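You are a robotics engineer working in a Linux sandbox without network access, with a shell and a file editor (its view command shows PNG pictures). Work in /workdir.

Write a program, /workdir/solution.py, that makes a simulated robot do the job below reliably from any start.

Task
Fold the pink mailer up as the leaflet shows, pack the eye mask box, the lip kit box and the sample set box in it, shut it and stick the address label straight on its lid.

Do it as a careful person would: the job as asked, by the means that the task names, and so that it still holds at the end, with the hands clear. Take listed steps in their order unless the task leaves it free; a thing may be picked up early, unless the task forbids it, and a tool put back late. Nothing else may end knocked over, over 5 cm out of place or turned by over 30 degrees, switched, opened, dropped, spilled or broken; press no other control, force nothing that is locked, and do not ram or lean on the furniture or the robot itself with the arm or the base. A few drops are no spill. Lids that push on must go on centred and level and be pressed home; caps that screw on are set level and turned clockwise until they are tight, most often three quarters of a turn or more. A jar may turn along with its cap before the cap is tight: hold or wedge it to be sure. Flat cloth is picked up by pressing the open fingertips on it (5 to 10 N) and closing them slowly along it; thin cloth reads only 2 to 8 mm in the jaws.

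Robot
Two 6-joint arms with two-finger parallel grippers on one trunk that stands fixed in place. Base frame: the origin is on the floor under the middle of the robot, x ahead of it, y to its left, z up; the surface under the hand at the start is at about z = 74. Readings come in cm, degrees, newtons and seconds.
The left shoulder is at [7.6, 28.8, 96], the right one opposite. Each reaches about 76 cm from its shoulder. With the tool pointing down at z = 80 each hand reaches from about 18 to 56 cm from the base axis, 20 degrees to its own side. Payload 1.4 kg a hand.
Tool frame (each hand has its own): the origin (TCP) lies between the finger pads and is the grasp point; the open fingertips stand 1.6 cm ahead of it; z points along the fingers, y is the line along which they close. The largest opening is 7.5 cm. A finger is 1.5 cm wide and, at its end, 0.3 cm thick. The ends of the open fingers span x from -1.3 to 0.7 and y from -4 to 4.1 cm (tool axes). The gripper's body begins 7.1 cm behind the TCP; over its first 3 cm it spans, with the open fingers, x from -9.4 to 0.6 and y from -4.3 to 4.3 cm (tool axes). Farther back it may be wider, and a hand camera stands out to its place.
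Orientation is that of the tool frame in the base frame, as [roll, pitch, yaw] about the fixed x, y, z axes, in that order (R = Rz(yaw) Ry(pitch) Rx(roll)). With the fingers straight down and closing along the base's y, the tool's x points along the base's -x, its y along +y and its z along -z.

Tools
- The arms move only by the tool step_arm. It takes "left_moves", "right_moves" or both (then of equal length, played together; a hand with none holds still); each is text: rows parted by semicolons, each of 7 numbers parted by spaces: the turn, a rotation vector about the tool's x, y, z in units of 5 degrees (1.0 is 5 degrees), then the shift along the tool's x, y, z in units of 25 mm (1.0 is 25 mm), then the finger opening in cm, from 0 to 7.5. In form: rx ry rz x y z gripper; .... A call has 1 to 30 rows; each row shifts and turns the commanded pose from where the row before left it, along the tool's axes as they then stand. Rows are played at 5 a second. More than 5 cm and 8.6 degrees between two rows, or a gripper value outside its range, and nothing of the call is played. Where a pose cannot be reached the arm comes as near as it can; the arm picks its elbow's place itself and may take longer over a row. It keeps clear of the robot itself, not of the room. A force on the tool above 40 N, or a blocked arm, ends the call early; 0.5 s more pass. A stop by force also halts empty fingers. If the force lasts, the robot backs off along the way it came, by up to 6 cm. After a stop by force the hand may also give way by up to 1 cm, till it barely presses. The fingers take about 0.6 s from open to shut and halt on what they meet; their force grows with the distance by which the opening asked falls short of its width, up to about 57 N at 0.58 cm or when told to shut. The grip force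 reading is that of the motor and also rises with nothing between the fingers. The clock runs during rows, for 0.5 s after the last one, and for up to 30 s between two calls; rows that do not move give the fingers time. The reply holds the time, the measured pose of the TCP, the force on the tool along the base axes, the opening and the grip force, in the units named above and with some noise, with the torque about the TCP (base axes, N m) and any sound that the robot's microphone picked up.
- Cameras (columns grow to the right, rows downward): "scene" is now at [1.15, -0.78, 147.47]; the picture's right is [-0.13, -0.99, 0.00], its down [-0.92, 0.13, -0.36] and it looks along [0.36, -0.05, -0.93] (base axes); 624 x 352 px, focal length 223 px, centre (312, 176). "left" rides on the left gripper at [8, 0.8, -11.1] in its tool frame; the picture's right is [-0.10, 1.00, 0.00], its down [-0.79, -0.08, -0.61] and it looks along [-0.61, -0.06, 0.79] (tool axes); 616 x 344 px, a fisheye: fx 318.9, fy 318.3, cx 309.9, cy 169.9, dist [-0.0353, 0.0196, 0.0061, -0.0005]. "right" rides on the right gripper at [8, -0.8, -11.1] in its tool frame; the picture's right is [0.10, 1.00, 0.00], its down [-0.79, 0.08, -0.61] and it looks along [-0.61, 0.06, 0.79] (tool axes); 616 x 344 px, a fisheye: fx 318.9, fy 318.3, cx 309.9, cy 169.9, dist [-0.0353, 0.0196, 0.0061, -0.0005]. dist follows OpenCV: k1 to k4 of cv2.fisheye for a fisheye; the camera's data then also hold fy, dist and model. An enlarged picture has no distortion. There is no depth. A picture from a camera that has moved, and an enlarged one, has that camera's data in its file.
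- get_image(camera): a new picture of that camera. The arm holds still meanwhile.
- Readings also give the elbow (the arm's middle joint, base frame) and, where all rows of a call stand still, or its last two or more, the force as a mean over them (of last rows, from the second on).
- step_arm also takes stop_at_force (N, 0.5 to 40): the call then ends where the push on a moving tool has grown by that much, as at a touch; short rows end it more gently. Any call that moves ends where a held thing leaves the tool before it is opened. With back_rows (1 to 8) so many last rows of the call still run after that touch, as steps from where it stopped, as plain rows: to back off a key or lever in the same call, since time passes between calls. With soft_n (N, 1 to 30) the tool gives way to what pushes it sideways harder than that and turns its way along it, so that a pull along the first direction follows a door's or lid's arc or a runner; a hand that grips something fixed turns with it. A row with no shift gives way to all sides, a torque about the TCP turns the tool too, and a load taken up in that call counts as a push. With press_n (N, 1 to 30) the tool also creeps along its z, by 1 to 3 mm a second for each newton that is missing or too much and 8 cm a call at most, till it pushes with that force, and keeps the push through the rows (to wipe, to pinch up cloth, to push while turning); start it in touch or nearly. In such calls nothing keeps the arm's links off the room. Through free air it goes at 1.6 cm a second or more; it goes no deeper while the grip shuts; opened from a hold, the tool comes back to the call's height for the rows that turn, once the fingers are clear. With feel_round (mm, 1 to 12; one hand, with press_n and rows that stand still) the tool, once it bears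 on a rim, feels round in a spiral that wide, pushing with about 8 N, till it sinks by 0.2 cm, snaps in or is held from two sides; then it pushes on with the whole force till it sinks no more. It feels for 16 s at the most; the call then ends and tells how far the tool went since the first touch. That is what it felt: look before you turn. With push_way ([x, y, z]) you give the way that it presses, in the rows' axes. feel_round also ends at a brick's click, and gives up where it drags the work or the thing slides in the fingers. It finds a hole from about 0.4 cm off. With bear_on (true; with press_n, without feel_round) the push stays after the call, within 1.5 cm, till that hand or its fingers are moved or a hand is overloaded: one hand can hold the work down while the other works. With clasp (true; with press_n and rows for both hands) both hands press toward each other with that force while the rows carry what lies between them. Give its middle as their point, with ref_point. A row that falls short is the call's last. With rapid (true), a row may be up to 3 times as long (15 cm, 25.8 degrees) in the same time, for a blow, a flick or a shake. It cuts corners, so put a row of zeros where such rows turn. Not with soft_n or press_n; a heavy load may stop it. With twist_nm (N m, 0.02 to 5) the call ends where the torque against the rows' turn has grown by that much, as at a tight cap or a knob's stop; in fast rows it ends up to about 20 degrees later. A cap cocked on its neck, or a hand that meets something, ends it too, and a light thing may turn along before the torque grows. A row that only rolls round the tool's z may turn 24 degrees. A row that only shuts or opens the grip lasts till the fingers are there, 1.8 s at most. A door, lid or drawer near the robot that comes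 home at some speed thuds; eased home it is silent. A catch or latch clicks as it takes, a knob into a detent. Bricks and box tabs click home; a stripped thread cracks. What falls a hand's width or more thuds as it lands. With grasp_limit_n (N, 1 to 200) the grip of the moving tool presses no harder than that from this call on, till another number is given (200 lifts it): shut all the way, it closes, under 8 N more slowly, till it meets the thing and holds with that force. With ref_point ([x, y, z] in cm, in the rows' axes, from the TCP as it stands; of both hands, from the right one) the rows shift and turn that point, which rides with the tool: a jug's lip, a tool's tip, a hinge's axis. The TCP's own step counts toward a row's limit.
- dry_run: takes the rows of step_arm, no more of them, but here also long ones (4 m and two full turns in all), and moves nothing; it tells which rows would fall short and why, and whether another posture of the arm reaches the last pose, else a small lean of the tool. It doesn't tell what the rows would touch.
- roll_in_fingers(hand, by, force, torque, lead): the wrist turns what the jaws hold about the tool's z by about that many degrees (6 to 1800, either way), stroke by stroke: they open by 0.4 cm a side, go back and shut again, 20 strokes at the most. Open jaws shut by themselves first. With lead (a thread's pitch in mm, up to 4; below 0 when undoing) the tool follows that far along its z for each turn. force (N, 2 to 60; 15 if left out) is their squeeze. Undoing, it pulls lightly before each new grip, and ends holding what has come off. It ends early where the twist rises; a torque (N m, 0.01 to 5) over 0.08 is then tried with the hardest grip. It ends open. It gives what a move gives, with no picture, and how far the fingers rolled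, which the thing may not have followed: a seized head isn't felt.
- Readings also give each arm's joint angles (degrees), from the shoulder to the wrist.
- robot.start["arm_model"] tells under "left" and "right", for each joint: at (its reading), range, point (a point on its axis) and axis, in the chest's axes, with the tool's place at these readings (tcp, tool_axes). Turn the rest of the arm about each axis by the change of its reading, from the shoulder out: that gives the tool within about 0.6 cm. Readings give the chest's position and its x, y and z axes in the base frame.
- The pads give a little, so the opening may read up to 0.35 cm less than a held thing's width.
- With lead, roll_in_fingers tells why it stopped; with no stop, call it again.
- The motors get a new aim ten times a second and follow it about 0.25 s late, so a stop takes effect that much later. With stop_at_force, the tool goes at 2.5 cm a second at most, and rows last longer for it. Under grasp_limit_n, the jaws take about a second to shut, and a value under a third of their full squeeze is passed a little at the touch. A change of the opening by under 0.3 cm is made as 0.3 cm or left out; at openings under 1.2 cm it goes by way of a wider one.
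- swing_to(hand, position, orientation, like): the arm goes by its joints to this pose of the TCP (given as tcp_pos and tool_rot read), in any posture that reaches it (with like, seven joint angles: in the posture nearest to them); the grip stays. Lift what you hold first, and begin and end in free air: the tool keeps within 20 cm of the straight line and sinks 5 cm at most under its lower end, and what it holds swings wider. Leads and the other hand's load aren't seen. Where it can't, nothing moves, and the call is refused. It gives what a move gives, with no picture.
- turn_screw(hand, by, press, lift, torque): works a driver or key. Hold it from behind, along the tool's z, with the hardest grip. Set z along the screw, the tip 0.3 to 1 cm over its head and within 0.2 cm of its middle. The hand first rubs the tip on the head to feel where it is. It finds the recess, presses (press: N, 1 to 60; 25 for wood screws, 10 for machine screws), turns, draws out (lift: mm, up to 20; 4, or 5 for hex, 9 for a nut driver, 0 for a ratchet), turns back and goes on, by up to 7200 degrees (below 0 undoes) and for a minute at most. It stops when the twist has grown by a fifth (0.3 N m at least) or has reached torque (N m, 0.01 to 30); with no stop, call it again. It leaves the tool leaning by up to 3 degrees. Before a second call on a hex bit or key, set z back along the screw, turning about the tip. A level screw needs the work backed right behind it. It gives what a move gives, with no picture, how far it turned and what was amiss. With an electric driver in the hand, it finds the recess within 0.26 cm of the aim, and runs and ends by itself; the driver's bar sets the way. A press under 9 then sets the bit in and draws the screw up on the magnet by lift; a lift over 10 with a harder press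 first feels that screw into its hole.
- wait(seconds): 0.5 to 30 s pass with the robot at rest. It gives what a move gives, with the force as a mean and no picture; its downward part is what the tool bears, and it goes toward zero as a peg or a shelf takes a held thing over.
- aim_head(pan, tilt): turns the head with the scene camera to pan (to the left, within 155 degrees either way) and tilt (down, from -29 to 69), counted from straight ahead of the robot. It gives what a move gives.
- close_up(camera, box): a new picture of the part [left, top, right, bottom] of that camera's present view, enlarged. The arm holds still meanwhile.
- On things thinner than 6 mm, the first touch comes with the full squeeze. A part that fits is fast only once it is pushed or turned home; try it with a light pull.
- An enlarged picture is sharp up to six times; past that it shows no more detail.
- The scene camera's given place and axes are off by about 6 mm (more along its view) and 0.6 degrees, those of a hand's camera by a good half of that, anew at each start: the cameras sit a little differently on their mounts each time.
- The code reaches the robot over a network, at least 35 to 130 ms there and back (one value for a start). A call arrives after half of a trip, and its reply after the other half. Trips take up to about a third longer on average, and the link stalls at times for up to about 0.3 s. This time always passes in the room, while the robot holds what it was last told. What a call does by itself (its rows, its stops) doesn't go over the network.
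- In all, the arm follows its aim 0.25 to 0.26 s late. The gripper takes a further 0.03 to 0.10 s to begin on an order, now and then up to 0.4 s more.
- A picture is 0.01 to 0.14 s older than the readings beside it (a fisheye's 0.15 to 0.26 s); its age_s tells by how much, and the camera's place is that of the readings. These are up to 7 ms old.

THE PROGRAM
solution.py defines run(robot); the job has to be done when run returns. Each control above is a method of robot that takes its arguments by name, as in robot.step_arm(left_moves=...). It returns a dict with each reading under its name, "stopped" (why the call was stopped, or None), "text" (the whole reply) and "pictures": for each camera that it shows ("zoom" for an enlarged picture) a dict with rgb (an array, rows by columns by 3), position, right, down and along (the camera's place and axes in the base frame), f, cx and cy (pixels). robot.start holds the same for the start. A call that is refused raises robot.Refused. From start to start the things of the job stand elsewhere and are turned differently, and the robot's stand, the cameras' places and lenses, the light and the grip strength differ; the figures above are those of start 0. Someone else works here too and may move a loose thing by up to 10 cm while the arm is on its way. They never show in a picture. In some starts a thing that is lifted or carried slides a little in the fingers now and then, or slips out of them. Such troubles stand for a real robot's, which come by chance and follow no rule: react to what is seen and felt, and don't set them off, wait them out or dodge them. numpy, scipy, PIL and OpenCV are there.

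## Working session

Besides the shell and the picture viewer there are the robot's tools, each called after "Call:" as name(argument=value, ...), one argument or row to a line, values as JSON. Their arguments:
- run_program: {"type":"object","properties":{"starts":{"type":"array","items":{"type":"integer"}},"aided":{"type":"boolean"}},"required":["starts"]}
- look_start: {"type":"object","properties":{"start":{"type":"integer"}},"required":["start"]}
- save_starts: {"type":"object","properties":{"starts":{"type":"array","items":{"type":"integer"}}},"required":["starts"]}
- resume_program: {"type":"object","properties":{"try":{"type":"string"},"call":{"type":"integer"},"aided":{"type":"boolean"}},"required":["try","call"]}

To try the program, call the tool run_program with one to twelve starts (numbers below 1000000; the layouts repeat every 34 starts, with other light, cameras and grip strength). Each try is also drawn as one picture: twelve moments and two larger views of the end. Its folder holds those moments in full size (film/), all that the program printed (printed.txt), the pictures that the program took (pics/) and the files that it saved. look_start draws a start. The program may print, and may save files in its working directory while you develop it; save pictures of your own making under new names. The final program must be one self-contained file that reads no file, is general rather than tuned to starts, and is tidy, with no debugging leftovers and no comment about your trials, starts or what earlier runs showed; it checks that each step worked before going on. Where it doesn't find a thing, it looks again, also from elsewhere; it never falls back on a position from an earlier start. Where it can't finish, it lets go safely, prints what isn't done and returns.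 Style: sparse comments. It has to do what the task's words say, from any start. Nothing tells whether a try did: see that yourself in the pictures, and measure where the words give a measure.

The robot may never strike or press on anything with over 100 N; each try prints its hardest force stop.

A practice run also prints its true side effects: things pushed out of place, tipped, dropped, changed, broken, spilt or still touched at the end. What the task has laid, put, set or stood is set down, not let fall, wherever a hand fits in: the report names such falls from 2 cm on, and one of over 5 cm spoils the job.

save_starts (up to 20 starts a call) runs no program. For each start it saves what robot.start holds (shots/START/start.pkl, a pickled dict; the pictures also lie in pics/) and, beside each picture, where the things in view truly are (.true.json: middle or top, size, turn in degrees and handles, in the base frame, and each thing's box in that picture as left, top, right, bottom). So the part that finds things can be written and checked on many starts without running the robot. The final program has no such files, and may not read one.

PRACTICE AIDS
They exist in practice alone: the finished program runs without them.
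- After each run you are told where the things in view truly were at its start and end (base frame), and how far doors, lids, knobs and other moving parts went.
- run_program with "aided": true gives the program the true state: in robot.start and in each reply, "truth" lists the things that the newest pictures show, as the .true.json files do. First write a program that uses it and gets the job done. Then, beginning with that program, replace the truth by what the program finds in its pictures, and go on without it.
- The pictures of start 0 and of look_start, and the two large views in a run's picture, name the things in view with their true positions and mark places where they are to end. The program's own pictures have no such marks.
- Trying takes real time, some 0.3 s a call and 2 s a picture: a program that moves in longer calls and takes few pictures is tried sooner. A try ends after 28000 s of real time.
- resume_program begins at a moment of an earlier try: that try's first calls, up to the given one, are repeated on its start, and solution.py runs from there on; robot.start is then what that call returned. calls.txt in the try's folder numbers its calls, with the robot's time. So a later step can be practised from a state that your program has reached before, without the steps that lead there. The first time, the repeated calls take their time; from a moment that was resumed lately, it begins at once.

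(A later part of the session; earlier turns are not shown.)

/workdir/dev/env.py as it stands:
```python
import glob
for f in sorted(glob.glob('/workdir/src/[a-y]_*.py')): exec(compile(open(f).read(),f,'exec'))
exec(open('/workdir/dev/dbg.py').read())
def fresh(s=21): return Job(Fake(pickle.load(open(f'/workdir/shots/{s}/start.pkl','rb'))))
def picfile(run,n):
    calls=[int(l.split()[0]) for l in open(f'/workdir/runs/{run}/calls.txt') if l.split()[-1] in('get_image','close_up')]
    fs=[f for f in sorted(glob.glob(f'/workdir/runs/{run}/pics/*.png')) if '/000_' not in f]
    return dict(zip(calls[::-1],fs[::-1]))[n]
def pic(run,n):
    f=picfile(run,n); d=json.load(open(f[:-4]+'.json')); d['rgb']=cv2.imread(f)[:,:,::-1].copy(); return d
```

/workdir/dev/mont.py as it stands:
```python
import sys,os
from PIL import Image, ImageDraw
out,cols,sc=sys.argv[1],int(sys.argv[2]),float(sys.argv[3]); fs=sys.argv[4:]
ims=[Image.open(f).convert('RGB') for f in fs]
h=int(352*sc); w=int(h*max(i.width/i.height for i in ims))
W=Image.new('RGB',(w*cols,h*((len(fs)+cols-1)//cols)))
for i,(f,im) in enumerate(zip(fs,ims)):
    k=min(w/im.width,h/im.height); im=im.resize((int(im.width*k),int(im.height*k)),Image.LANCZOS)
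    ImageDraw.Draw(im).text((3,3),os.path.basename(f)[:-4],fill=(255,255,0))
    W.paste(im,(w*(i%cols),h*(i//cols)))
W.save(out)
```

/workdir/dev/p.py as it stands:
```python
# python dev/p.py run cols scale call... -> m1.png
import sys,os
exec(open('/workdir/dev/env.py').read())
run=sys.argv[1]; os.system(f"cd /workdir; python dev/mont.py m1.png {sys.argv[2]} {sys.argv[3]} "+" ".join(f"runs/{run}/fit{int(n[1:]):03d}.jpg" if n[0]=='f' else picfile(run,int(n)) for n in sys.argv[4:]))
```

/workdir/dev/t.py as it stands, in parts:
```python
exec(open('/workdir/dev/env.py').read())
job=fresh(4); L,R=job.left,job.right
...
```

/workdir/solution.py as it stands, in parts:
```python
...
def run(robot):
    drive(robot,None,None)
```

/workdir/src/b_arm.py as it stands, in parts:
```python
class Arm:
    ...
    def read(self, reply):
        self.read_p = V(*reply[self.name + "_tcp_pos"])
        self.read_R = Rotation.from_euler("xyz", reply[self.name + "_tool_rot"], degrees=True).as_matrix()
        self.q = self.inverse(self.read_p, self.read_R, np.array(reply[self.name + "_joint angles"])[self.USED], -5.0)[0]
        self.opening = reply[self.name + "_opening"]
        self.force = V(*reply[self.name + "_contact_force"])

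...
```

Call:
run_program(
  starts=[1,3,4,5,6,7,8,9],
  aided=true,
)

```text
start 1: the program ran to its end; ended at 466 s after 244 calls; force stops 0; side effects: none; picture: runs/089_start1/film.png
truly, at the start (base frame, cm): pink mailer middle [44.4, 11.6, 74.1], turned -94.0 degrees; eye mask box middle [35.6, -21.2, 74.8], turned -5.0 degrees; pink mailer inside top [44.8, 11.5, 74.3], turned -94.0 degrees; lip kit box middle [52.6, -33.5, 74.8], turned 164.0 degrees; sample set box middle [53.6, -12.2, 74.8], turned -136.0 degrees; address label middle [38.1, 45.4, 81.5], turned -112.0 degrees; pink mailer left front ear middle [36.4, 23.8, 74.1], turned to -0.0 degrees (shut 90.0, open 0.0); pink mailer front wall middle [35.4, 12.3, 74.1], turned to 0.0 degrees (shut 90.0, open 0.0); pink mailer left outer wall middle [45.4, 24.0, 74.1], turned to -0.0 degrees (shut 90.0, open 0.0); pink mailer left wall top middle [45.7, 27.5, 74.1], turned to 0.0 degrees (shut 90.0, open 0.0); pink mailer right front ear middle [34.7, 0.7, 74.1], turned to -0.0 degrees (shut 90.0, open 0.0); pink mailer right inner wall middle [42.9, -7.8, 74.1], turned to 0.0 degrees (shut 90.0, open 0.0); pink mailer left inner wall middle [45.9, 30.9, 74.1], turned to 0.0 degrees (shut 90.0, open 0.0); pink mailer right wall top middle [43.2, -4.4, 74.1], turned to 0.0 degrees (shut 90.0, open 0.0); pink mailer right outer wall middle [43.5, -0.9, 74.1], turned to -0.0 degrees (shut 90.0, open 0.0); pink mailer left back ear middle [54.2, 22.5, 74.1], turned to 0.0 degrees (shut 90.0, open 0.0)
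truly, at the end (base frame, cm): pink mailer middle [39.2, 4.1, 74.1], turned -98.0 degrees; eye mask box middle [39.3, 4.6, 75.1], turned 83.0 degrees; pink mailer inside top [39.6, 4.0, 74.3], turned -98.0 degrees; lip kit box middle [39.2, 3.6, 76.7], turned -98.0 degrees; sample set box middle [39.6, -32.4, 74.8], turned -176.0 degrees; address label middle [38.1, 45.4, 81.5], turned -112.0 degrees; pink mailer right lid wing middle [43.7, -7.2, 86.3], turned to -1.3 degrees (shut 90.0, open 0.0); pink mailer right wall top middle [38.0, -4.8, 80.5], turned to 82.2 degrees (shut 90.0, open 0.0); pink mailer right outer wall middle [37.9, -5.2, 77.3], turned to 89.6 degrees (shut 90.0, open 0.0); pink mailer right back ear middle [41.2, -5.3, 77.2], turned to 89.5 degrees (shut 90.0, open 0.0); pink mailer right front ear middle [34.7, -4.4, 77.2], turned to 89.5 degrees (shut 90.0, open 0.0); pink mailer right inner wall middle [38.0, -4.5, 77.4], turned to 97.1 degrees (shut 90.0, open 0.0); label feeder middle [41.4, 44.0, 77.7], turned -112.0 degrees; pink mailer lid middle [45.1, 3.3, 86.2], turned to 0.6 degrees (shut 90.0, open 0.0); pink mailer back wall middle [45.1, 3.3, 77.3], turned to 89.2 degrees (shut 90.0, open 0.0); pink mailer front wall middle [33.3, 4.9, 77.3], turned to 89.2 degrees (shut 90.0, open 0.0)
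truly, parts that move: pink mailer left front ear turns from 90 (shut) to 0 (open) degrees: -0 at the start, -0 to 149.3 on the way, 89.5 at the end; pink mailer front wall turns from 90 (shut) to 0 (open) degrees: 0 at the start, 0 to 89.2 on the way, 89.2 at the end; pink mailer left outer wall turns from 90 (shut) to 0 (open) degrees: -0 at the start, -0 to 90.4 on the way, 89.6 at the end; pink mailer left wall top turns from 90 (shut) to 0 (open) degrees: 0 at the start, 0 to 98.6 on the way, 84.9 at the end; pink mailer right front ear turns from 90 (shut) to 0 (open) degrees: -0 at the start, -0 to 172 on the way, 89.5 at the end; pink mailer right inner wall turns from 90 (shut) to 0 (open) degrees: 0 at the start, 0 to 103.1 on the way, 97.1 at the end; pink mailer left inner wall turns from 90 (shut) to 0 (open) degrees: 0 at the start, 0 to 107.3 on the way, 94.4 at the end; pink mailer right wall top turns from 90 (shut) to 0 (open) degrees: 0 at the start, 0 to 99.4 on the way, 82.2 at the end
FAILED pack Failed('the sample set box could not be packed') call 243 ['drive:2255', 'pack:1432']

start 3: the program ran to its end; ended at 740 s after 372 calls; force stops 3, the hardest at 49 N; side effects: none; picture: runs/089_start3/film.png
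truly, at the start (base frame, cm): pink mailer middle [41.5, 2.6, 74.1], turned 124.0 degrees; eye mask box middle [24.2, -31.2, 74.8], turned 8.0 degrees; pink mailer inside top [41.2, 2.4, 74.3], turned 124.0 degrees; lip kit box middle [45.0, -27.3, 74.8], turned -180.0 degrees; sample set box middle [55.2, -24.7, 74.8], turned -53.0 degrees; address label middle [29.7, 32.4, 81.5], turned -87.0 degrees; pink mailer right back ear middle [27.7, 7.4, 74.1], turned to 0.0 degrees (shut 90.0, open 0.0); pink mailer left lid wing middle [32.3, -16.1, 74.1], turned to 0.0 degrees (shut 90.0, open 0.0); pink mailer right lid wing middle [20.7, 1.5, 74.1], turned to 0.0 degrees (shut 90.0, open 0.0); pink mailer right outer wall middle [34.6, 13.1, 74.1], turned to -0.0 degrees (shut 90.0, open 0.0); pink mailer right wall top middle [32.7, 16.0, 74.1], turned to 0.0 degrees (shut 90.0, open 0.0); pink mailer right inner wall middle [30.8, 18.8, 74.1], turned to 0.0 degrees (shut 90.0, open 0.0); pink mailer back wall middle [34.0, -2.4, 74.1], turned to -0.0 degrees (shut 90.0, open 0.0); pink mailer left back ear middle [40.5, -12.0, 74.1], turned to 0.0 degrees (shut 90.0, open 0.0); pink mailer lid middle [26.5, -7.3, 74.1], turned to -0.0 degrees (shut 90.0, open 0.0); pink mailer tuck flap middle [19.4, -12.0, 74.1], turned to -0.0 degrees (shut 90.0, open 0.0)
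truly, at the end (base frame, cm): address label middle [43.1, 6.2, 80.4], turned -67.0 degrees; label feeder middle [33.3, 32.7, 77.7], turned -87.0 degrees; mailer leaflet middle [58.5, 41.6, 87.3], turned -90.0 degrees; pink mailer left wall top middle [42.3, 15.4, 80.5], turned to 85.3 degrees (shut 90.0, open 0.0); pink mailer left outer wall middle [42.3, 15.7, 77.3], turned to 89.6 degrees (shut 90.0, open 0.0); pink mailer left inner wall middle [42.4, 15.0, 77.4], turned to 94.0 degrees (shut 90.0, open 0.0); pink mailer left lid wing middle [42.6, 14.1, 77.9], turned to 103.1 degrees (shut 90.0, open 0.0)
truly, parts that move: pink mailer right back ear turns from 90 (shut) to 0 (open) degrees: 0 at the start, -3.6 to 150.5 on the way, 89.5 at the end; pink mailer left lid wing turns from 90 (shut) to 0 (open) degrees: 0 at the start, -1.4 to 172 on the way, 103.1 at the end; pink mailer right lid wing turns from 90 (shut) to 0 (open) degrees: 0 at the start, 0 to 172 on the way, 103.2 at the end; pink mailer right outer wall turns from 90 (shut) to 0 (open) degrees: -0 at the start, -0 to 90.4 on the way, 89.6 at the end; pink mailer right wall top turns from 90 (shut) to 0 (open) degrees: 0 at the start, 0 to 99.4 on the way, 81.4 at the end; pink mailer right inner wall turns from 90 (shut) to 0 (open) degrees: 0 at the start, 0 to 102.4 on the way, 97.9 at the end; pink mailer back wall turns from 90 (shut) to 0 (open) degrees: -0 at the start, -1.1 to 139 on the way, 91.1 at the end; pink mailer left back ear turns from 90 (shut) to 0 (open) degrees: 0 at the start, -1.2 to 160.3 on the way, 89.5 at the end
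FAILED stick_label Failed('the label does not lie straight on the lid') call 371 ['drive:2255', 'stick_label:2166']

start 4: the program ran to its end; ended at 606 s after 294 calls; force stops 0; side effects: none; picture: runs/089_start4/film.png
truly, at the start (base frame, cm): pink mailer middle [36.6, -5.0, 74.1], turned -91.0 degrees; eye mask box middle [46.0, -43.1, 74.8], turned -52.0 degrees; pink mailer inside top [37.0, -5.0, 74.3], turned -91.0 degrees; lip kit box middle [29.1, -38.5, 74.8], turned -45.0 degrees; sample set box middle [51.3, -26.4, 74.8], turned 76.0 degrees; address label middle [39.3, 32.5, 81.5], turned -111.0 degrees; pink mailer right inner wall middle [36.3, -24.4, 74.1], turned to 0.0 degrees (shut 90.0, open 0.0); label feeder middle [42.6, 31.2, 77.7], turned -111.0 degrees; pink mailer right wall top middle [36.4, -21.0, 74.1], turned to 0.0 degrees (shut 90.0, open 0.0); pink mailer right front ear middle [27.5, -16.5, 74.1], turned to -0.0 degrees (shut 90.0, open 0.0); pink mailer right outer wall middle [36.4, -17.5, 74.1], turned to -0.0 degrees (shut 90.0, open 0.0); pink mailer right back ear middle [45.4, -16.8, 74.1], turned to 0.0 degrees (shut 90.0, open 0.0); pink mailer front wall middle [27.6, -4.9, 74.1], turned to 0.0 degrees (shut 90.0, open 0.0); pink mailer left inner wall middle [37.0, 14.4, 74.1], turned to 0.0 degrees (shut 90.0, open 0.0); mailer leaflet middle [63.4, 36.2, 87.3], turned -90.0 degrees; pink mailer left wall top middle [36.9, 11.0, 74.1], turned to 0.0 degrees (shut 90.0, open 0.0)
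truly, at the end (base frame, cm): address label middle [39.3, 32.5, 81.5], turned -111.0 degrees; pink mailer lid middle [43.9, 7.1, 80.2], turned to 91.2 degrees (shut 90.0, open 0.0); pink mailer left wall top middle [42.5, 16.0, 80.5], turned to 87.7 degrees (shut 90.0, open 0.0); pink mailer left lid wing middle [42.7, 14.6, 77.9], turned to 103.1 degrees (shut 90.0, open 0.0); pink mailer left inner wall middle [42.5, 15.6, 77.4], turned to 91.6 degrees (shut 90.0, open 0.0); pink mailer left outer wall middle [42.4, 16.3, 77.3], turned to 89.6 degrees (shut 90.0, open 0.0); pink mailer back wall middle [49.6, 8.0, 77.3], turned to 91.1 degrees (shut 90.0, open 0.0); pink mailer tuck flap middle [38.3, 6.2, 77.2], turned to 88.4 degrees (shut 90.0, open 0.0); pink mailer front wall middle [38.0, 6.1, 77.3], turned to 89.3 degrees (shut 90.0, open 0.0); pink mailer right lid wing middle [45.1, -0.5, 77.9], turned to 103.3 degrees (shut 90.0, open 0.0); pink mailer right wall top middle [45.3, -1.9, 80.5], turned to 81.3 degrees (shut 90.0, open 0.0); pink mailer right inner wall middle [45.2, -1.5, 77.5], turned to 98.0 degrees (shut 90.0, open 0.0); pink mailer right outer wall middle [45.3, -2.2, 77.3], turned to 89.6 degrees (shut 90.0, open 0.0); label feeder middle [42.6, 31.2, 77.7], turned -111.0 degrees; mailer leaflet middle [63.4, 36.2, 87.3], turned -90.0 degrees
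truly, parts that move: pink mailer right inner wall turns from 90 (shut) to 0 (open) degrees: 0 at the start, 0 to 105.3 on the way, 98 at the end; pink mailer right wall top turns from 90 (shut) to 0 (open) degrees: 0 at the start, 0 to 98.7 on the way, 81.3 at the end; pink mailer right front ear turns from 90 (shut) to 0 (open) degrees: -0 at the start, -0 to 172 on the way, 89.5 at the end; pink mailer right outer wall turns from 90 (shut) to 0 (open) degrees: -0 at the start, -3.9 to 90.4 on the way, 89.6 at the end; pink mailer right back ear turns from 90 (shut) to 0 (open) degrees: 0 at the start, 0 to 153.1 on the way, 89.5 at the end; pink mailer front wall turns from 90 (shut) to 0 (open) degrees: 0 at the start, 0 to 89.5 on the way, 89.3 at the end; pink mailer left inner wall turns from 90 (shut) to 0 (open) degrees: 0 at the start, 0 to 101.3 on the way, 91.6 at the end; pink mailer left wall top turns from 90 (shut) to 0 (open) degrees: 0 at the start, 0 to 99.3 on the way, 87.7 at the end
FAILED tuck_in Failed('the lid did not stay shut') call 293 ['drive:2255', 'tuck_in:2006']

start 5: the program ran to its end; ended at 351 s after 178 calls; force stops 2, the hardest at 40 N; side effects: parcel is still touched; parcel right back ear is still touched; picture: runs/089_start5/film.png
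truly, at the start (base frame, cm): pink mailer middle [33.0, -2.2, 74.1], turned -109.0 degrees; eye mask box middle [24.2, -36.3, 74.8], turned 22.0 degrees; pink mailer inside top [33.3, -2.3, 74.3], turned -109.0 degrees; lip kit box middle [36.4, -29.7, 74.8], turned -155.0 degrees; sample set box middle [53.1, -34.4, 74.8], turned -57.0 degrees; address label middle [30.9, 36.2, 81.5], turned -103.0 degrees; pink mailer front wall middle [24.4, 0.7, 74.1], turned to 0.0 degrees (shut 90.0, open 0.0); pink mailer left front ear middle [28.2, 11.7, 74.1], turned to -0.0 degrees (shut 90.0, open 0.0); pink mailer right inner wall middle [26.7, -20.6, 74.1], turned to 0.0 degrees (shut 90.0, open 0.0); pink mailer right wall top middle [27.8, -17.3, 74.1], turned to 0.0 degrees (shut 90.0, open 0.0); pink mailer right back ear middle [37.7, -16.1, 74.1], turned to 0.0 degrees (shut 90.0, open 0.0); pink mailer right outer wall middle [29.0, -14.0, 74.1], turned to -0.0 degrees (shut 90.0, open 0.0); pink mailer left outer wall middle [37.0, 9.7, 74.1], turned to -0.0 degrees (shut 90.0, open 0.0); pink mailer left wall top middle [38.1, 13.0, 74.1], turned to 0.0 degrees (shut 90.0, open 0.0); pink mailer right lid wing middle [46.6, -17.9, 74.1], turned to 0.0 degrees (shut 90.0, open 0.0); pink mailer left inner wall middle [39.2, 16.2, 74.1], turned to 0.0 degrees (shut 90.0, open 0.0)
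truly, at the end (base frame, cm): pink mailer middle [39.0, -4.7, 74.1], turned -86.0 degrees; eye mask box middle [24.2, -36.3, 74.8], turned 22.0 degrees; pink mailer inside top [39.4, -4.6, 74.3], turned -86.0 degrees; lip kit box middle [35.0, -32.2, 74.8], turned 179.0 degrees; sample set box middle [53.1, -34.4, 74.8], turned -57.0 degrees; pink mailer right back ear middle [43.0, -13.3, 77.2], turned to 93.2 degrees (shut 90.0, open 0.0); pink mailer left back ear middle [41.8, 4.4, 77.2], turned to 92.3 degrees (shut 90.0, open 0.0); pink mailer right outer wall middle [39.9, -17.1, 74.2], turned to 0.7 degrees (shut 90.0, open 0.0); pink mailer left outer wall middle [38.2, 7.8, 74.2], turned to 0.0 degrees (shut 90.0, open 0.0); pink mailer left front ear middle [32.8, 3.5, 78.1], turned to 99.0 degrees (shut 90.0, open 0.0); pink mailer right front ear middle [34.0, -14.1, 78.1], turned to 88.3 degrees (shut 90.0, open 0.0); pink mailer right wall top middle [40.1, -20.6, 74.2], turned to 0.7 degrees (shut 90.0, open 0.0); pink mailer left wall top middle [38.0, 11.3, 74.2], turned to 0.8 degrees (shut 90.0, open 0.0); pink mailer back wall middle [45.0, -4.3, 77.3], turned to 88.5 degrees (shut 90.0, open 0.0); pink mailer right inner wall middle [40.3, -24.0, 74.3], turned to 0.5 degrees (shut 90.0, open 0.0); pink mailer front wall middle [31.2, -5.2, 76.6], turned to 51.9 degrees (shut 90.0, open 0.0)
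truly, parts that move: pink mailer front wall turns from 90 (shut) to 0 (open) degrees: 0 at the start, 0 to 90.1 on the way, 51.9 at the end; pink mailer left front ear turns from 90 (shut) to 0 (open) degrees: -0 at the start, -0 to 168.7 on the way, 99 at the end; pink mailer right inner wall turns from 90 (shut) to 0 (open) degrees: 0 at the start, 0 to 0.6 on the way, 0.5 at the end; pink mailer right wall top turns from 90 (shut) to 0 (open) degrees: 0 at the start, 0 to 0.8 on the way, 0.7 at the end; pink mailer right back ear turns from 90 (shut) to 0 (open) degrees: 0 at the start, -1.4 to 154 on the way, 93.2 at the end; pink mailer right outer wall turns from 90 (shut) to 0 (open) degrees: -0 at the start, -0 to 4.9 on the way, 0.7 at the end; pink mailer left outer wall turns from 90 (shut) to 0 (open) degrees: -0 at the start, -0 to 1.2 on the way, 0 at the end; pink mailer left wall top turns from 90 (shut) to 0 (open) degrees: 0 at the start, 0 to 1.2 on the way, 0.8 at the end
FAILED left_side Failed('a side wall did not click home') call 177 ['drive:2255', 'left_side:1806', 'roll_side:1800']

start 6: the program ran to its end; ended at 569 s after 289 calls; force stops 0; side effects: none; picture: runs/089_start6/film.png
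truly, at the start (base frame, cm): pink mailer middle [23.9, 6.5, 74.1], turned -94.0 degrees; eye mask box middle [40.1, -33.2, 74.8], turned -136.0 degrees; pink mailer inside top [24.3, 6.4, 74.3], turned -94.0 degrees; lip kit box middle [24.3, -38.7, 74.8], turned -130.0 degrees; sample set box middle [33.4, -16.1, 74.8], turned 48.0 degrees; address label middle [30.5, 43.0, 81.5], turned -116.0 degrees; pink mailer left back ear middle [33.6, 17.4, 74.1], turned to 0.0 degrees (shut 90.0, open 0.0); pink mailer back wall middle [32.9, 5.8, 74.1], turned to -0.0 degrees (shut 90.0, open 0.0); pink mailer left outer wall middle [24.7, 18.9, 74.1], turned to -0.0 degrees (shut 90.0, open 0.0); pink mailer left wall top middle [25.0, 22.4, 74.1], turned to 0.0 degrees (shut 90.0, open 0.0); pink mailer left lid wing middle [42.6, 15.7, 74.1], turned to 0.0 degrees (shut 90.0, open 0.0); pink mailer lid middle [41.8, 5.2, 74.1], turned to -0.0 degrees (shut 90.0, open 0.0); pink mailer left inner wall middle [25.2, 25.8, 74.1], turned to 0.0 degrees (shut 90.0, open 0.0); pink mailer left front ear middle [15.8, 18.7, 74.1], turned to -0.0 degrees (shut 90.0, open 0.0); pink mailer front wall middle [14.9, 7.1, 74.1], turned to -0.0 degrees (shut 90.0, open 0.0); pink mailer right back ear middle [32.0, -5.7, 74.1], turned to 0.0 degrees (shut 90.0, open 0.0)
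truly, at the end (base frame, cm): pink mailer middle [33.8, 3.5, 79.9], turned -132.0 degrees; eye mask box middle [34.9, 2.2, 77.0], turned -132.0 degrees; pink mailer inside top [34.0, 3.3, 79.5], turned -132.0 degrees; sample set box middle [34.4, -3.3, 77.4], turned 48.0 degrees; address label middle [30.5, 43.0, 81.5], turned -116.0 degrees; pink mailer right lid wing middle [36.7, -13.2, 75.4], turned to -4.1 degrees (shut 90.0, open 0.0); pink mailer right wall top middle [32.5, -7.4, 81.2], turned to 81.0 degrees (shut 90.0, open 0.0); pink mailer right inner wall middle [30.5, -5.2, 80.6], turned to 98.3 degrees (shut 90.0, open 0.0); pink mailer right outer wall middle [30.0, -5.6, 80.5], turned to 89.6 degrees (shut 90.0, open 0.0); pink mailer lid middle [43.6, -5.2, 75.6], turned to -8.6 degrees (shut 90.0, open 0.0); pink mailer right back ear middle [30.6, -5.7, 77.3], turned to 89.5 degrees (shut 90.0, open 0.0); pink mailer right front ear middle [29.6, -4.8, 83.7], turned to 89.5 degrees (shut 90.0, open 0.0); pink mailer tuck flap middle [49.9, -10.8, 75.0], turned to -20.2 degrees (shut 90.0, open 0.0); pink mailer back wall middle [37.0, 0.6, 74.7], turned to 89.7 degrees (shut 90.0, open 0.0); pink mailer front wall middle [35.2, 2.2, 86.3], turned to 90.1 degrees (shut 90.0, open 0.0); pink mailer left wall top middle [44.5, 6.1, 81.2], turned to 84.4 degrees (shut 90.0, open 0.0)
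truly, parts that move: pink mailer left back ear turns from 90 (shut) to 0 (open) degrees: 0 at the start, -0.7 to 160.1 on the way, 89.5 at the end; pink mailer back wall turns from 90 (shut) to 0 (open) degrees: -0 at the start, -1.1 to 137.1 on the way, 89.7 at the end; pink mailer left outer wall turns from 90 (shut) to 0 (open) degrees: -0 at the start, -0.2 to 90.5 on the way, 89.6 at the end; pink mailer left wall top turns from 90 (shut) to 0 (open) degrees: 0 at the start, 0 to 99.4 on the way, 84.4 at the end; pink mailer left lid wing turns from 90 (shut) to 0 (open) degrees: 0 at the start, -1.3 to 0.3 on the way, -1.3 at the end; pink mailer lid turns from 90 (shut) to 0 (open) degrees: -0 at the start, -8.6 to 2.8 on the way, -8.6 at the end; pink mailer left inner wall turns from 90 (shut) to 0 (open) degrees: 0 at the start, 0 to 102 on the way, 95 at the end; pink mailer left front ear turns from 90 (shut) to 0 (open) degrees: -0 at the start, -0 to 148.8 on the way, 89.5 at the end
FAILED pack Failed('the sample set box could not be packed') call 288 ['drive:2255', 'pack:1432']

start 7: the program ran to its end; ended at 571 s after 306 calls; force stops 0; side effects: none; picture: runs/089_start7/film.png
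truly, at the start (base frame, cm): pink mailer middle [31.3, 10.9, 74.1], turned -86.0 degrees; eye mask box middle [51.9, -9.0, 74.8], turned -11.0 degrees; pink mailer inside top [31.7, 10.9, 74.3], turned -86.0 degrees; lip kit box middle [30.5, -30.5, 74.8], turned -5.0 degrees; sample set box middle [45.9, -24.3, 74.8], turned -78.0 degrees; address label middle [39.5, 49.3, 81.5], turned -55.0 degrees; pink mailer left back ear middle [39.4, 23.1, 74.1], turned to 0.0 degrees (shut 90.0, open 0.0); pink mailer left outer wall middle [30.4, 23.3, 74.1], turned to -0.0 degrees (shut 90.0, open 0.0); pink mailer back wall middle [40.3, 11.5, 74.1], turned to -0.0 degrees (shut 90.0, open 0.0); pink mailer left wall top middle [30.2, 26.8, 74.1], turned to 0.0 degrees (shut 90.0, open 0.0); pink mailer left inner wall middle [29.9, 30.2, 74.1], turned to 0.0 degrees (shut 90.0, open 0.0); pink mailer left front ear middle [21.6, 21.8, 74.1], turned to -0.0 degrees (shut 90.0, open 0.0); pink mailer left lid wing middle [48.5, 22.6, 74.1], turned to 0.0 degrees (shut 90.0, open 0.0); pink mailer front wall middle [22.3, 10.2, 74.1], turned to 0.0 degrees (shut 90.0, open 0.0); pink mailer lid middle [49.2, 12.1, 74.1], turned to -0.0 degrees (shut 90.0, open 0.0); pink mailer right back ear middle [41.0, -0.1, 74.1], turned to 0.0 degrees (shut 90.0, open 0.0)
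truly, at the end (base frame, cm): address label middle [33.3, 34.3, 96.0], turned 13.0 degrees; label feeder middle [42.4, 51.3, 77.7], turned -55.0 degrees; pink mailer left wall top middle [42.1, 15.2, 80.5], turned to 81.1 degrees (shut 90.0, open 0.0); pink mailer left outer wall middle [42.1, 15.5, 77.3], turned to 89.6 degrees (shut 90.0, open 0.0); pink mailer left inner wall middle [42.2, 14.8, 77.5], turned to 98.2 degrees (shut 90.0, open 0.0); pink mailer left lid wing middle [42.4, 13.9, 77.9], turned to 103.1 degrees (shut 90.0, open 0.0); pink mailer lid middle [43.7, 6.3, 80.2], turned to 91.1 degrees (shut 90.0, open 0.0); mailer leaflet middle [62.8, 52.1, 87.3], turned -89.0 degrees; pink mailer front wall middle [37.8, 5.3, 77.3], turned to 89.2 degrees (shut 90.0, open 0.0); pink mailer tuck flap middle [38.1, 5.3, 77.2], turned to 88.4 degrees (shut 90.0, open 0.0); pink mailer back wall middle [49.4, 7.3, 77.3], turned to 91.2 degrees (shut 90.0, open 0.0)
truly, parts that move: pink mailer left back ear turns from 90 (shut) to 0 (open) degrees: 0 at the start, -1.1 to 160.8 on the way, 89.5 at the end; pink mailer left outer wall turns from 90 (shut) to 0 (open) degrees: -0 at the start, -0.5 to 90.4 on the way, 89.6 at the end; pink mailer back wall turns from 90 (shut) to 0 (open) degrees: -0 at the start, -0.8 to 137.3 on the way, 91.2 at the end; pink mailer left wall top turns from 90 (shut) to 0 (open) degrees: 0 at the start, 0 to 93.3 on the way, 81.1 at the end; pink mailer left inner wall turns from 90 (shut) to 0 (open) degrees: 0 at the start, 0 to 107.9 on the way, 98.2 at the end; pink mailer left front ear turns from 90 (shut) to 0 (open) degrees: -0 at the start, -0 to 148.3 on the way, 89.5 at the end; pink mailer left lid wing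 turns from 90 (shut) to 0 (open) degrees: 0 at the start, -1.4 to 172 on the way, 103.1 at the end; pink mailer front wall turns from 90 (shut) to 0 (open) degrees: 0 at the start, 0 to 89.4 on the way, 89.2 at the end
FAILED stick_label Failed('the address label was not found') call 305 ['drive:2255', 'stick_label:2143', 'take_label:2095', 'find:1180']

start 8: the program ran to its end; ended at 604 s after 302 calls; force stops 0; side effects: none; picture: runs/089_start8/film.png
truly, at the start (base frame, cm): pink mailer middle [46.8, -4.6, 74.1], turned -7.0 degrees; eye mask box middle [30.7, -37.2, 74.8], turned -133.0 degrees; pink mailer inside top [46.9, -4.2, 74.3], turned -7.0 degrees; lip kit box middle [44.9, -32.1, 74.8], turned 125.0 degrees; sample set box middle [34.8, -22.1, 74.8], turned 162.0 degrees; address label middle [37.2, 43.9, 81.5], turned -91.0 degrees; pink mailer left back ear middle [36.3, 5.5, 74.1], turned to 0.0 degrees (shut 90.0, open 0.0); pink mailer left inner wall middle [27.6, -2.4, 74.1], turned to 0.0 degrees (shut 90.0, open 0.0); pink mailer left wall top middle [31.0, -2.8, 74.1], turned to 0.0 degrees (shut 90.0, open 0.0); pink mailer left outer wall middle [34.4, -3.2, 74.1], turned to -0.0 degrees (shut 90.0, open 0.0); pink mailer left lid wing middle [38.4, 14.5, 74.1], turned to 0.0 degrees (shut 90.0, open 0.0); pink mailer left front ear middle [34.3, -12.2, 74.1], turned to -0.0 degrees (shut 90.0, open 0.0); pink mailer front wall middle [45.8, -13.6, 74.1], turned to 0.0 degrees (shut 90.0, open 0.0); pink mailer back wall middle [47.9, 4.4, 74.1], turned to -0.0 degrees (shut 90.0, open 0.0); pink mailer lid middle [48.9, 13.2, 74.1], turned to -0.0 degrees (shut 90.0, open 0.0); pink mailer tuck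 flap middle [49.9, 21.7, 74.1], turned to -0.0 degrees (shut 90.0, open 0.0)
truly, at the end (base frame, cm): pink mailer middle [45.8, 24.5, 74.2], turned -51.0 degrees; eye mask box middle [45.8, 24.7, 75.1], turned -50.0 degrees; pink mailer inside top [46.1, 24.7, 74.3], turned -51.0 degrees; lip kit box middle [46.2, 24.0, 76.7], turned -49.0 degrees; sample set box middle [46.4, 23.4, 78.4], turned -49.0 degrees; address label middle [37.2, 43.9, 81.5], turned -91.0 degrees; label feeder middle [40.7, 43.9, 77.7], turned -91.0 degrees; pink mailer left lid wing middle [40.3, 33.5, 84.4], turned to -10.2 degrees (shut 90.0, open 0.0)
truly, parts that move: pink mailer left back ear turns from 90 (shut) to 0 (open) degrees: 0 at the start, -1 to 151.2 on the way, 89.5 at the end; pink mailer left inner wall turns from 90 (shut) to 0 (open) degrees: 0 at the start, 0 to 101.6 on the way, 84.5 at the end; pink mailer left wall top turns from 90 (shut) to 0 (open) degrees: 0 at the start, 0 to 98.7 on the way, 94.8 at the end; pink mailer left outer wall turns from 90 (shut) to 0 (open) degrees: -0 at the start, -0 to 90.4 on the way, 89.6 at the end; pink mailer left lid wing turns from 90 (shut) to 0 (open) degrees: 0 at the start, -17.2 to 0.3 on the way, -10.2 at the end; pink mailer left front ear turns from 90 (shut) to 0 (open) degrees: -0 at the start, -0 to 146.5 on the way, 89.5 at the end; pink mailer front wall turns from 90 (shut) to 0 (open) degrees: 0 at the start, 0 to 90.6 on the way, 90.6 at the end; pink mailer back wall turns from 90 (shut) to 0 (open) degrees: -0 at the start, -1 to 137.2 on the way, 90.9 at the end
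FAILED pack Failed('the sample set box was not found') call 301 ['drive:2255', 'pack:1424', 'locate_carton:1309', 'find:1180']

start 9: the program ran to its end; ended at 404 s after 202 calls; force stops 0; side effects: none; picture: runs/089_start9/film.png
truly, at the start (base frame, cm): pink mailer middle [43.9, 5.1, 74.1], turned -77.0 degrees; eye mask box middle [36.2, -18.3, 74.8], turned 75.0 degrees; pink mailer inside top [44.3, 5.2, 74.3], turned -77.0 degrees; lip kit box middle [49.4, -34.8, 74.8], turned 86.0 degrees; sample set box middle [58.5, -29.7, 74.8], turned 117.0 degrees; address label middle [43.5, 49.9, 81.5], turned -95.0 degrees; pink mailer left front ear middle [32.6, 14.5, 74.1], turned to -0.0 degrees (shut 90.0, open 0.0); pink mailer right front ear middle [37.7, -8.2, 74.1], turned to -0.0 degrees (shut 90.0, open 0.0); pink mailer front wall middle [35.1, 3.1, 74.1], turned to 0.0 degrees (shut 90.0, open 0.0); pink mailer left outer wall middle [41.1, 17.3, 74.1], turned to -0.0 degrees (shut 90.0, open 0.0); pink mailer left wall top middle [40.4, 20.7, 74.1], turned to 0.0 degrees (shut 90.0, open 0.0); pink mailer left inner wall middle [39.6, 24.0, 74.1], turned to 0.0 degrees (shut 90.0, open 0.0); pink mailer right wall top middle [47.4, -10.5, 74.1], turned to 0.0 degrees (shut 90.0, open 0.0); pink mailer right outer wall middle [46.6, -7.1, 74.1], turned to -0.0 degrees (shut 90.0, open 0.0); pink mailer right inner wall middle [48.1, -13.9, 74.1], turned to 0.0 degrees (shut 90.0, open 0.0); pink mailer left back ear middle [50.0, 18.4, 74.1], turned to 0.0 degrees (shut 90.0, open 0.0)
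truly, at the end (base frame, cm): pink mailer middle [39.4, 4.0, 74.1], turned -91.0 degrees; eye mask box middle [39.9, 4.2, 75.1], turned 88.0 degrees; pink mailer inside top [39.8, 4.0, 74.3], turned -91.0 degrees; lip kit box middle [37.6, -16.9, 74.8], turned 89.0 degrees; sample set box middle [29.7, -32.0, 74.8], turned 0.0 degrees; address label middle [43.5, 49.9, 81.5], turned -95.0 degrees; pink mailer lid middle [45.4, 3.9, 86.2], turned to 0.6 degrees (shut 90.0, open 0.0); pink mailer front wall middle [33.5, 4.1, 77.3], turned to 89.2 degrees (shut 90.0, open 0.0); pink mailer back wall middle [45.4, 3.9, 77.3], turned to 89.4 degrees (shut 90.0, open 0.0); pink mailer right wall top middle [39.2, -5.0, 80.5], turned to 80.4 degrees (shut 90.0, open 0.0); pink mailer left wall top middle [39.6, 13.0, 80.5], turned to 85.9 degrees (shut 90.0, open 0.0); pink mailer right inner wall middle [39.2, -4.6, 77.5], turned to 98.8 degrees (shut 90.0, open 0.0); pink mailer left inner wall middle [39.6, 12.7, 77.4], turned to 93.5 degrees (shut 90.0, open 0.0); pink mailer right outer wall middle [39.2, -5.3, 77.3], turned to 89.6 degrees (shut 90.0, open 0.0); pink mailer left outer wall middle [39.6, 13.4, 77.3], turned to 89.6 degrees (shut 90.0, open 0.0); pink mailer right front ear middle [35.9, -4.9, 77.2], turned to 89.5 degrees (shut 90.0, open 0.0)
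truly, parts that move: pink mailer left front ear turns from 90 (shut) to 0 (open) degrees: -0 at the start, -0 to 154.2 on the way, 89.5 at the end; pink mailer right front ear turns from 90 (shut) to 0 (open) degrees: -0 at the start, -0 to 172 on the way, 89.5 at the end; pink mailer front wall turns from 90 (shut) to 0 (open) degrees: 0 at the start, 0 to 89.2 on the way, 89.2 at the end; pink mailer left outer wall turns from 90 (shut) to 0 (open) degrees: -0 at the start, -0 to 90.4 on the way, 89.6 at the end; pink mailer left wall top turns from 90 (shut) to 0 (open) degrees: 0 at the start, 0 to 99.4 on the way, 85.9 at the end; pink mailer left inner wall turns from 90 (shut) to 0 (open) degrees: 0 at the start, 0 to 106.6 on the way, 93.5 at the end; pink mailer right wall top turns from 90 (shut) to 0 (open) degrees: 0 at the start, 0 to 99.3 on the way, 80.4 at the end; pink mailer right outer wall turns from 90 (shut) to 0 (open) degrees: -0 at the start, -0 to 90.5 on the way, 89.6 at the end
FAILED pack Failed('the right hand cannot reach [39.  4. 88.]') call 201 ['move_carton:1381', 'go:423', 'move:393', 'plan:298']
```

```bash
cd /workdir && cat dev/log.sh; for s in 1 9; do echo "=== $s"; sed -n '/STEP pack/,$p' runs/089_start$s/log.txt | cut -c1-210; done
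```

```text
#!/bin/bash
# usage: log.sh run_start [from-regex] [to-regex]  (no PEEK/SEE unless P=1)
f=/workdir/runs/$1/log.txt; [ -f $f ] || f=/workdir/runs/$1/printed.txt; awk -v a="${2:-.}" -v b="${3:-^ZZZ}" '$0~a{p=1} p&&$0~b{print;exit} p' $f | { [ -n "$P" ] && cat || grep -v "^   PEEK\|^   SEE\|^SAVED"; } | cut -c1-${W:-210}
=== 1
STEP pack
   LOOK 182 (38.9,3.5,-91) moved [-0. -0.] -0 share 0.83/174 err [0.57 0.03] 1 z0.0 tilt0 lid=0 wingL=2/0 wingR=2/-1 tuck=1/0 | back~=88 earFL=89.5 front~=89
   find eye mask box 1.0
   carton [ 29.76 -32.63  74.8 ] -1 [ 29.36 -32.89  74.8 ] -1 0.68
   held 5.1 5.2 13.4
   held 5.1 5.2 13.4
   set down [-0.41  0.94  0.  ] 1 0.79
   LOOK 195 (39.7,4.1,-97) moved [0.9 0.6] -6 share 0.79/169 err [0.52 0.01] 1 z0.0 tilt0 lid=2 wingL=3/0 wingR=4/-1 tuck=2/-0 | back~=90 earFL=89.5 front~=90
   find lip kit box 0.95
   carton [ 53.4  -33.3   74.85] 165 [ 53.95 -33.2   74.85] 165 0.89
   held 4.13 4.2 7.5
   held 4.13 4.2 8.3
   set down [-0.36 -0.34  0.  ] -1 0.95
   LOOK 209 (39.7,4.1,-97) moved [ 0. -0.] -0 share 0.79/168 err [0.52 0.  ] 1 z0.0 tilt0 lid=2 wingL=2/0 wingR=3/-1 tuck=1/-0 | back~=90 earFL=89.5 front~=90
   find sample set box 1.0
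   carton [ 40.39 -32.25  74.85] 4 [ 44.71 -50.51  74.85] 6 0.5
   carton [ 44.71 -50.51  74.85] 6 [ 49.4  -64.06  74.85] 76 0.12
   LOOK 217 (39.7,4.1,-97) moved [0. 0.] -0 share 0.77/164 err [0.52 0.  ] 1 z0.0 tilt0 lid=2 wingL=2/0 wingR=3/-1 tuck=1/-0 | back~=90 earFL=89.5 front~=90
   find sample set box 1.0
   carton [ 40.4  -32.26  74.85] 4 [ 44.5  -50.55  74.85] 7 0.5
   LOOK 223 (39.7,4.1,-97) moved [-0. -0.] 0 share 0.82/175 err [0.5 0. ] 1 z0.0 tilt0 lid=2 wingL=2/0 wingR=2/-1 tuck=1/-0 | back~=90 earFL=89.5 front~=90
   find sample set box 1.0
   carton [ 40.4  -32.26  74.85] 4 [ 44.51 -50.57  74.85] 7 0.52
   carton [ 44.51 -50.57  74.85] 7 [ 49.15 -64.6   74.85] 198 0.09
   LOOK 231 (39.7,4.1,-97) moved [0. 0.] 0 share 0.79/169 err [0.52 0.01] 1 z0.0 tilt0 lid=2 wingL=2/0 wingR=2/-1 tuck=1/-0 | back~=90 earFL=89.5 front~=90
   find sample set box 1.0
   carton [ 40.39 -32.26  74.85] 4 [ 44.55 -50.54  74.85] 6 0.5
   carton [ 44.55 -50.54  74.85] 6 [ 49.44 -64.21  74.85] 72 0.11
   LOOK 239 (39.7,4.1,-97) moved [-0. -0.] -0 share 0.78/167 err [ 0.51 -0.  ] 1 z0.0 tilt0 lid=2 wingL=2/0 wingR=2/-1 tuck=1/-0 | back~=90 earFL=89.5 front~=90
   find sample set box 1.0
   carton [ 40.39 -32.26  74.85] 4 [ 44.56 -50.57  74.85] 6 0.5
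FAILED pack Failed('the sample set box could not be packed') call 243 ['drive:2255', 'pack:1432']
SAVED failed call 243 t 465.6
   SEE 244 failed M=([39.2,4.1,74.1],-98.0,0) back=89.2 earBR=89.5 earFR=89.5 front=89.2 innerR=97.1 outerR=89.6 topR=82.2
=== 9
STEP pack
   LOOK 179 (39.3,3.7,-90) moved [-0.  0.] -0 share 0.78/164 err [-0.24 -0.25] -0 z0.0 tilt0 lid=-1 wingL=-2/-1 wingR=1/0 tuck=-0/0 | back~=89 earFL=89.5 front~=88
   find eye mask box 1.0
   carton [ 29.37 -39.63  74.8 ] 0 [ 29.75 -39.98  74.8 ] 2 0.6
   held 5.13 5.2 11.2
   held 5.13 5.2 11.3
   set down [-0.46  0.23  0.  ] 0 0.74
   LOOK 192 (39.2,3.7,-91) moved [-0.1 -0. ] -1 share 0.77/162 err [-0.19 -0.26] -0 z0.0 tilt0 lid=-0 wingL=1/-1 wingR=4/0 tuck=1/-0 | back~=89 earFL=89.5 front~=90
   find lip kit box 0.97
   carton [ 48.82 -34.76  74.85] 85 [ 49.29 -34.87  74.85] 85 0.95
   held 4.12 4.2 13.2
   NOTE 198 stopped in row 18 (right hand): the held thing left the tool; the commanded pose is now the measured one
   held 0.0 4.2 0.0
FAILED pack Failed('the right hand cannot reach [39.  4. 88.]') call 201 ['move_carton:1381', 'go:423', 'move:393', 'plan:298']
SAVED failed call 201 t 403.9
   SEE 202 failed M=([39.4,4.0,74.1],-91.0,0) back=89.4 earFR=89.5 front=89.2 innerL=93.5 innerR=98.8 outerL=89.6 outerR=89.6 topL=85.9 topR=80.4
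```

```bash
cd /workdir && for s in 6 8; do echo "=== $s"; sed -n '/STEP pack/,$p' runs/089_start$s/log.txt | cut -c1-170 | head -40; done; python dev/p.py 089_start1 2 1.0 210 213
```

```text
=== 6
STEP pack
   LOOK 224 (39.0,3.9,-91) moved [-0. -0.] 0 share 0.75/158 err [-0.66 -0.23] 0 z0.0 tilt0 lid=-2 wingL=1/-1 wingR=-5/-7 tuck=0/0 | back~=90 earFL=89.5 front~=89
   find eye mask box 1.0
   carton [ 42.02 -42.09  74.8 ] 0 [ 41.21 -42.43  74.8 ] 0 0.67
   held 5.1 5.2 13.5
   held 5.1 5.2 14.2
   set down [0.14 0.64 0.  ] -4 0.69
   LOOK 237 (40.6,4.6,-100) moved [1.6 0.7] -10 share 0.67/135 err [-0.69 -0.22] -0 z0.0 tilt0 lid=-0 wingL=4/-1 wingR=-3/-6 tuck=2 | back~=90 earFL=89.5 front~=88
   find lip kit box 0.96
   carton [ 30.26 -41.76  74.85] 0 [ 30.32 -42.1   74.85] -1 0.83
   held 4.14 4.2 8.5
   held 4.14 4.2 7.9
   set down [-0.13 -0.29  0.  ] 0 0.97
   LOOK 250 (40.6,4.6,-100) moved [-0.  0.] -0 share 0.71/144 err [-0.69 -0.2 ] -0 z0.0 tilt0 lid=-0 wingL=2/-1 wingR=-4/-6 tuck=1 | back~=90 earFL=89.5 front~=88
   find sample set box 0.94
   carton [ 53.98 -42.08  74.85] -1 [ 54.17 -42.2   74.85] 1 0.93
   held 4.54 4.6 10.7
   held 4.52 4.6 10.6
   set down [ 0.96 -3.87  0.  ] 70 0.37
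   LOOK 264 (40.6,4.6,-100) moved [-0. -0.] -0 share 0.69/140 err [-0.7 -0.2] -0 z0.0 tilt0 lid=-0 wingL=2/-1 wingR=-4/-6 tuck=1 | back~=90 earFL=89.5 front~=88
   find sample set box 1.0
   RAKE Carton(name='sample set box', centre=array([43.28,  3.66, 74.85]), yaw=np.float64(78.41813158156526))
   LOOK 271 (41.6,-1.8,-101) moved [ 1.  -6.4] -1 share 0.76/161 err [-0.72 -0.2 ] -0 z0.0 tilt0 lid=-2 wingL=-1 wingR=-6/-6 tuck=-0 | back~=90 front~=90 topR=80.6
   find sample set box 0.94
   RAKE Carton(name='sample set box', centre=array([44.15, -3.61, 74.85]), yaw=np.float64(74.88408651563034))
   LOOK 277 (42.9,-7.0,-97) moved [ 1.4 -5.2] 4 share 0.80/168 err [-0.76 -0.15] 0 z0.0 tilt0 lid=-2 wingL=1 wingR=-5/-6 tuck=0/-0 | back~=88 topR=80.9
   find sample set box 1.0
   RAKE Carton(name='sample set box', centre=array([43.68, -8.61, 74.85]), yaw=np.float64(85.81071844631481))
   LOOK 284 (42.5,-14.2,-96) moved [-0.5 -7.2] 1 share 0.76/157 err [-0.81 -0.15] 0 z0.0 tilt0 lid=-2 wingL=0 wingR=-4/-6 tuck=0/-0 | back~=89 topR=80.9
   find sample set box 0.97
   carton [ 42.33 -17.52  74.85] 90 [34.89 -9.02 74.85] 129 0.0
FAILED pack Failed('the sample set box could not be packed') call 288 ['drive:2255', 'pack:1432']
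SAVED failed call 288 t 568.6
   SEE 289 failed M=([33.8,3.5,79.9],-132.0,79) back=89.7 earBR=89.5 earFR=89.5 front=90.1 innerR=98.3 lid=-8.6 outerR=89.6 topR=81 tuck=-20.2 wingR=-4.1
=== 8
STEP pack
   LOOK 217 (38.8,4.0,-91) moved [-0. -0.] 0 share 0.73/154 err [-1.16  0.25] 1 z0.0 tilt0 lid=-2 wingL=2/0 wingR=-10/-10 tuck=0/-0 | back~=90 earBL=89.5 earFL=89.5 front
   find eye mask box 1.0
   carton [ 30.41 -36.39  74.8 ] 0 [ 27.34 -36.29  74.8 ] 8 0.58
   carton [ 27.34 -36.29  74.8 ] 8 [ 30.06 -36.38  74.8 ] 2 0.63
   carton [ 30.06 -36.38  74.8 ] 2 [ 29.8  -36.52  74.8 ] 0 0.64
   held 5.09 5.2 11.7
   held 5.09 5.2 11.6
   set down [-0.26  0.61  0.  ] -4 0.68
   LOOK 234 (39.0,4.1,-92) moved [0.1 0.1] -1 share 0.73/153 err [-1.15  0.24] 1 z0.0 tilt0 lid=-0 wingL=3/0 wingR=-8/-10 tuck=1/-0 | back~=90 earBL=89.5 earFL=89.5 front
   find lip kit box 0.99
   carton [ 42.58 -36.    74.85] 0 [ 42.37 -35.99  74.85] 0 0.96
   held 4.1 4.2 12.2
   held 4.1 4.2 12.3
   set down [-0.39  0.5   0.  ] -3 0.95
   LOOK 247 (38.9,4.1,-92) moved [-0.  0.] 0 share 0.67/142 err [-1.16  0.25] 1 z0.0 tilt0 lid=-0 wingL=3/0 wingR=-8/-10 tuck=1/-0 | back~=90 earBL=89.5 earFL=89.5 front~
   find sample set box 1.0
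   carton [ 53.38 -36.3   74.85] -2 [ 53.21 -36.14  74.85] 1 1.0
   held 4.52 4.6 10.2
   held 4.52 4.6 9.6
   set down [ 0.72 -1.86  0.  ] 79 0.42
   LOOK 260 (39.0,4.2,-92) moved [0. 0.] -0 share 0.70/148 err [-1.15  0.26] 1 z0.0 tilt0 lid=-0 wingL=3/0 wingR=-8/-10 tuck=1/-0 | back~=90 earBL=89.5 earFL=89.5 front~=
   find sample set box 0.93
   RAKE Carton(name='sample set box', centre=array([41.33,  4.66, 74.85]), yaw=np.float64(88.68694506121511))
   LOOK 266 (40.5,-0.7,-90) moved [ 1.6 -4.8] 2 share 0.84/177 err [-1.09  0.34] 0 z0.0 tilt0 lid=-2 wingL=1/0 wingR=-10/-10 tuck=-0 | earFL=89.5 front~=91
   find sample set box 1.0
   carton [40.72 -1.29 74.85] 90 [44.36  9.97 74.85] 9 0.0
   LOOK 273 (40.1,19.2,-144) moved [-0.4 19.9] -54 share 0.06/11 err [-1.65 -0.67] -70 z0.0 tilt0 lid=-1/14 wingL=2/-0 wingR=-1 tuck=0/-1 | back~=91 earBL=89.5 earFL=89.5
   find sample set box 0.47
   find sample set box 0.47
   find sample set box 1.0
   RAKE Carton(name='sample set box', centre=array([42.33, 19.51, 74.85]), yaw=np.float64(107.7414778048547))
   LOOK 286 (41.9,22.1,-142) moved [1.8 2.9] 2 share 0.23/30 err [-3.88 -2.38] -91 z0.1 tilt0 lid=-1 wingL=0/-10 wingR=14 tuck=1 | 
   find sample set box 0.0
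   find sample set box 0.0
   find sample set box 0.0
   find sample set box 0.0
   find sample set box 0.0
   find sample set box 0.0
   find sample set box 0.0Traceback (most recent call last):
  File "/workdir/dev/p.py", line 4, in <module>
    run=sys.argv[1]; os.system(f"cd /workdir; python dev/mont.py m1.png {sys.argv[2]} {sys.argv[3]} "+" ".join(f"runs/{run}/fit{int(n[1:]):03d}.jpg" if n[0]=='f' else picfile(run,int(n)) for n in sys.argv[4:]))
                                                                                                      ~~~~~~~~^^^^^^^^^^^^^^^^^^^^^^^^^^^^^^^^^^^^^^^^^^^^^^^^^^^^^^^^^^^^^^^^^^^^^^^^^^^^^^^^^^^^^^^^^^^^^^^^^^^
  File "/workdir/dev/p.py", line 4, in <genexpr>
    run=sys.argv[1]; os.system(f"cd /workdir; python dev/mont.py m1.png {sys.argv[2]} {sys.argv[3]} "+" ".join(f"runs/{run}/fit{int(n[1:]):03d}.jpg" if n[0]=='f' else picfile(run,int(n)) for n in sys.argv[4:]))
                                                                                                                                                                       ~~~~~~~^^^^^^^^^^^^
  File "<string>", line 8, in picfile
KeyError: 213
```

```bash
cd /workdir && cat dev/env.py; grep -n "get_image" runs/089_start1/calls.txt | tail -12 | cut -c1-100; grep -n "get_image" runs/089_start6/calls.txt | tail -8 | cut -c1-100;  grep -n "get_image" runs/089_start8/calls.txt | tail -18 | cut -c1-100
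```

```text
import glob
for f in sorted(glob.glob('/workdir/src/[a-y]_*.py')): exec(compile(open(f).read(),f,'exec'))
exec(open('/workdir/dev/dbg.py').read())
def fresh(s=21): return Job(Fake(pickle.load(open(f'/workdir/shots/{s}/start.pkl','rb'))))
def picfile(run,n):
    calls=[int(l.split()[0]) for l in open(f'/workdir/runs/{run}/calls.txt') if l.split()[-1] in('get_image','close_up')]
    fs=[f for f in sorted(glob.glob(f'/workdir/runs/{run}/pics/*.png')) if '/000_' not in f]
    return dict(zip(calls[::-1],fs[::-1]))[n]
def pic(run,n):
    f=picfile(run,n); d=json.load(open(f[:-4]+'.json')); d['rgb']=cv2.imread(f)[:,:,::-1].copy(); return d
185:185 359.1 s get_image
192:192 376.2 s get_image
198:198 388.3 s get_image
205:205 405.4 s get_image
212:212 421.9 s get_image
214:214 425.7 s get_image
220:220 433.5 s get_image
226:226 441.2 s get_image
228:228 445.1 s get_image
234:234 452.9 s get_image
236:236 456.6 s get_image
242:242 464.5 s get_image
218:218 420.2 s get_image
227:227 432.8 s get_image
234:234 450.6 s get_image
240:240 461.8 s get_image
247:247 478.6 s get_image
253:253 490.8 s get_image
261:261 509.4 s get_image
287:287 567.5 s get_image
209:209 414.9 s get_image
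212:212 417.8 s get_image
220:220 428.9 s get_image
222:222 431.5 s get_image
224:224 434.0 s get_image
231:231 452.1 s get_image
237:237 464.3 s get_image
244:244 482.4 s get_image
250:250 494.5 s get_image
257:257 511.7 s get_image
269:269 542.9 s get_image
278:278 556.6 s get_image
291:291 590.8 s get_image
293:293 592.8 s get_image
295:295 594.4 s get_image
297:297 599.1 s get_image
299:299 601.1 s get_image
301:301 603.8 s get_image
```

```bash
cd /workdir && cat > dev/q.py <<'E'
# usage: q.py cols scale run:call run:fNNN ...  -> m1.png
import sys,os
sys.argv, a = sys.argv[:1], sys.argv[1:]
exec(open('/workdir/dev/env.py').read())
fs=[]; run=None
for t in a[2:]:
    if ':' in t: run,t=t.split(':'); run=run.replace('_','_start') if 'start' not in run else run
    fs.append(f"runs/{run}/fit{int(t[1:]):03d}.jpg" if t[0]=='f' else picfile(run,int(t)))
os.system(f"cd /workdir; python dev/mont.py m1.png {a[0]} {a[1]} "+" ".join(fs))
E
python dev/q.py 3 0.8 089_1:212 185 205 089_6:261 234 089_8:257 220 231 089_9:182
```

```text
(no output)
```

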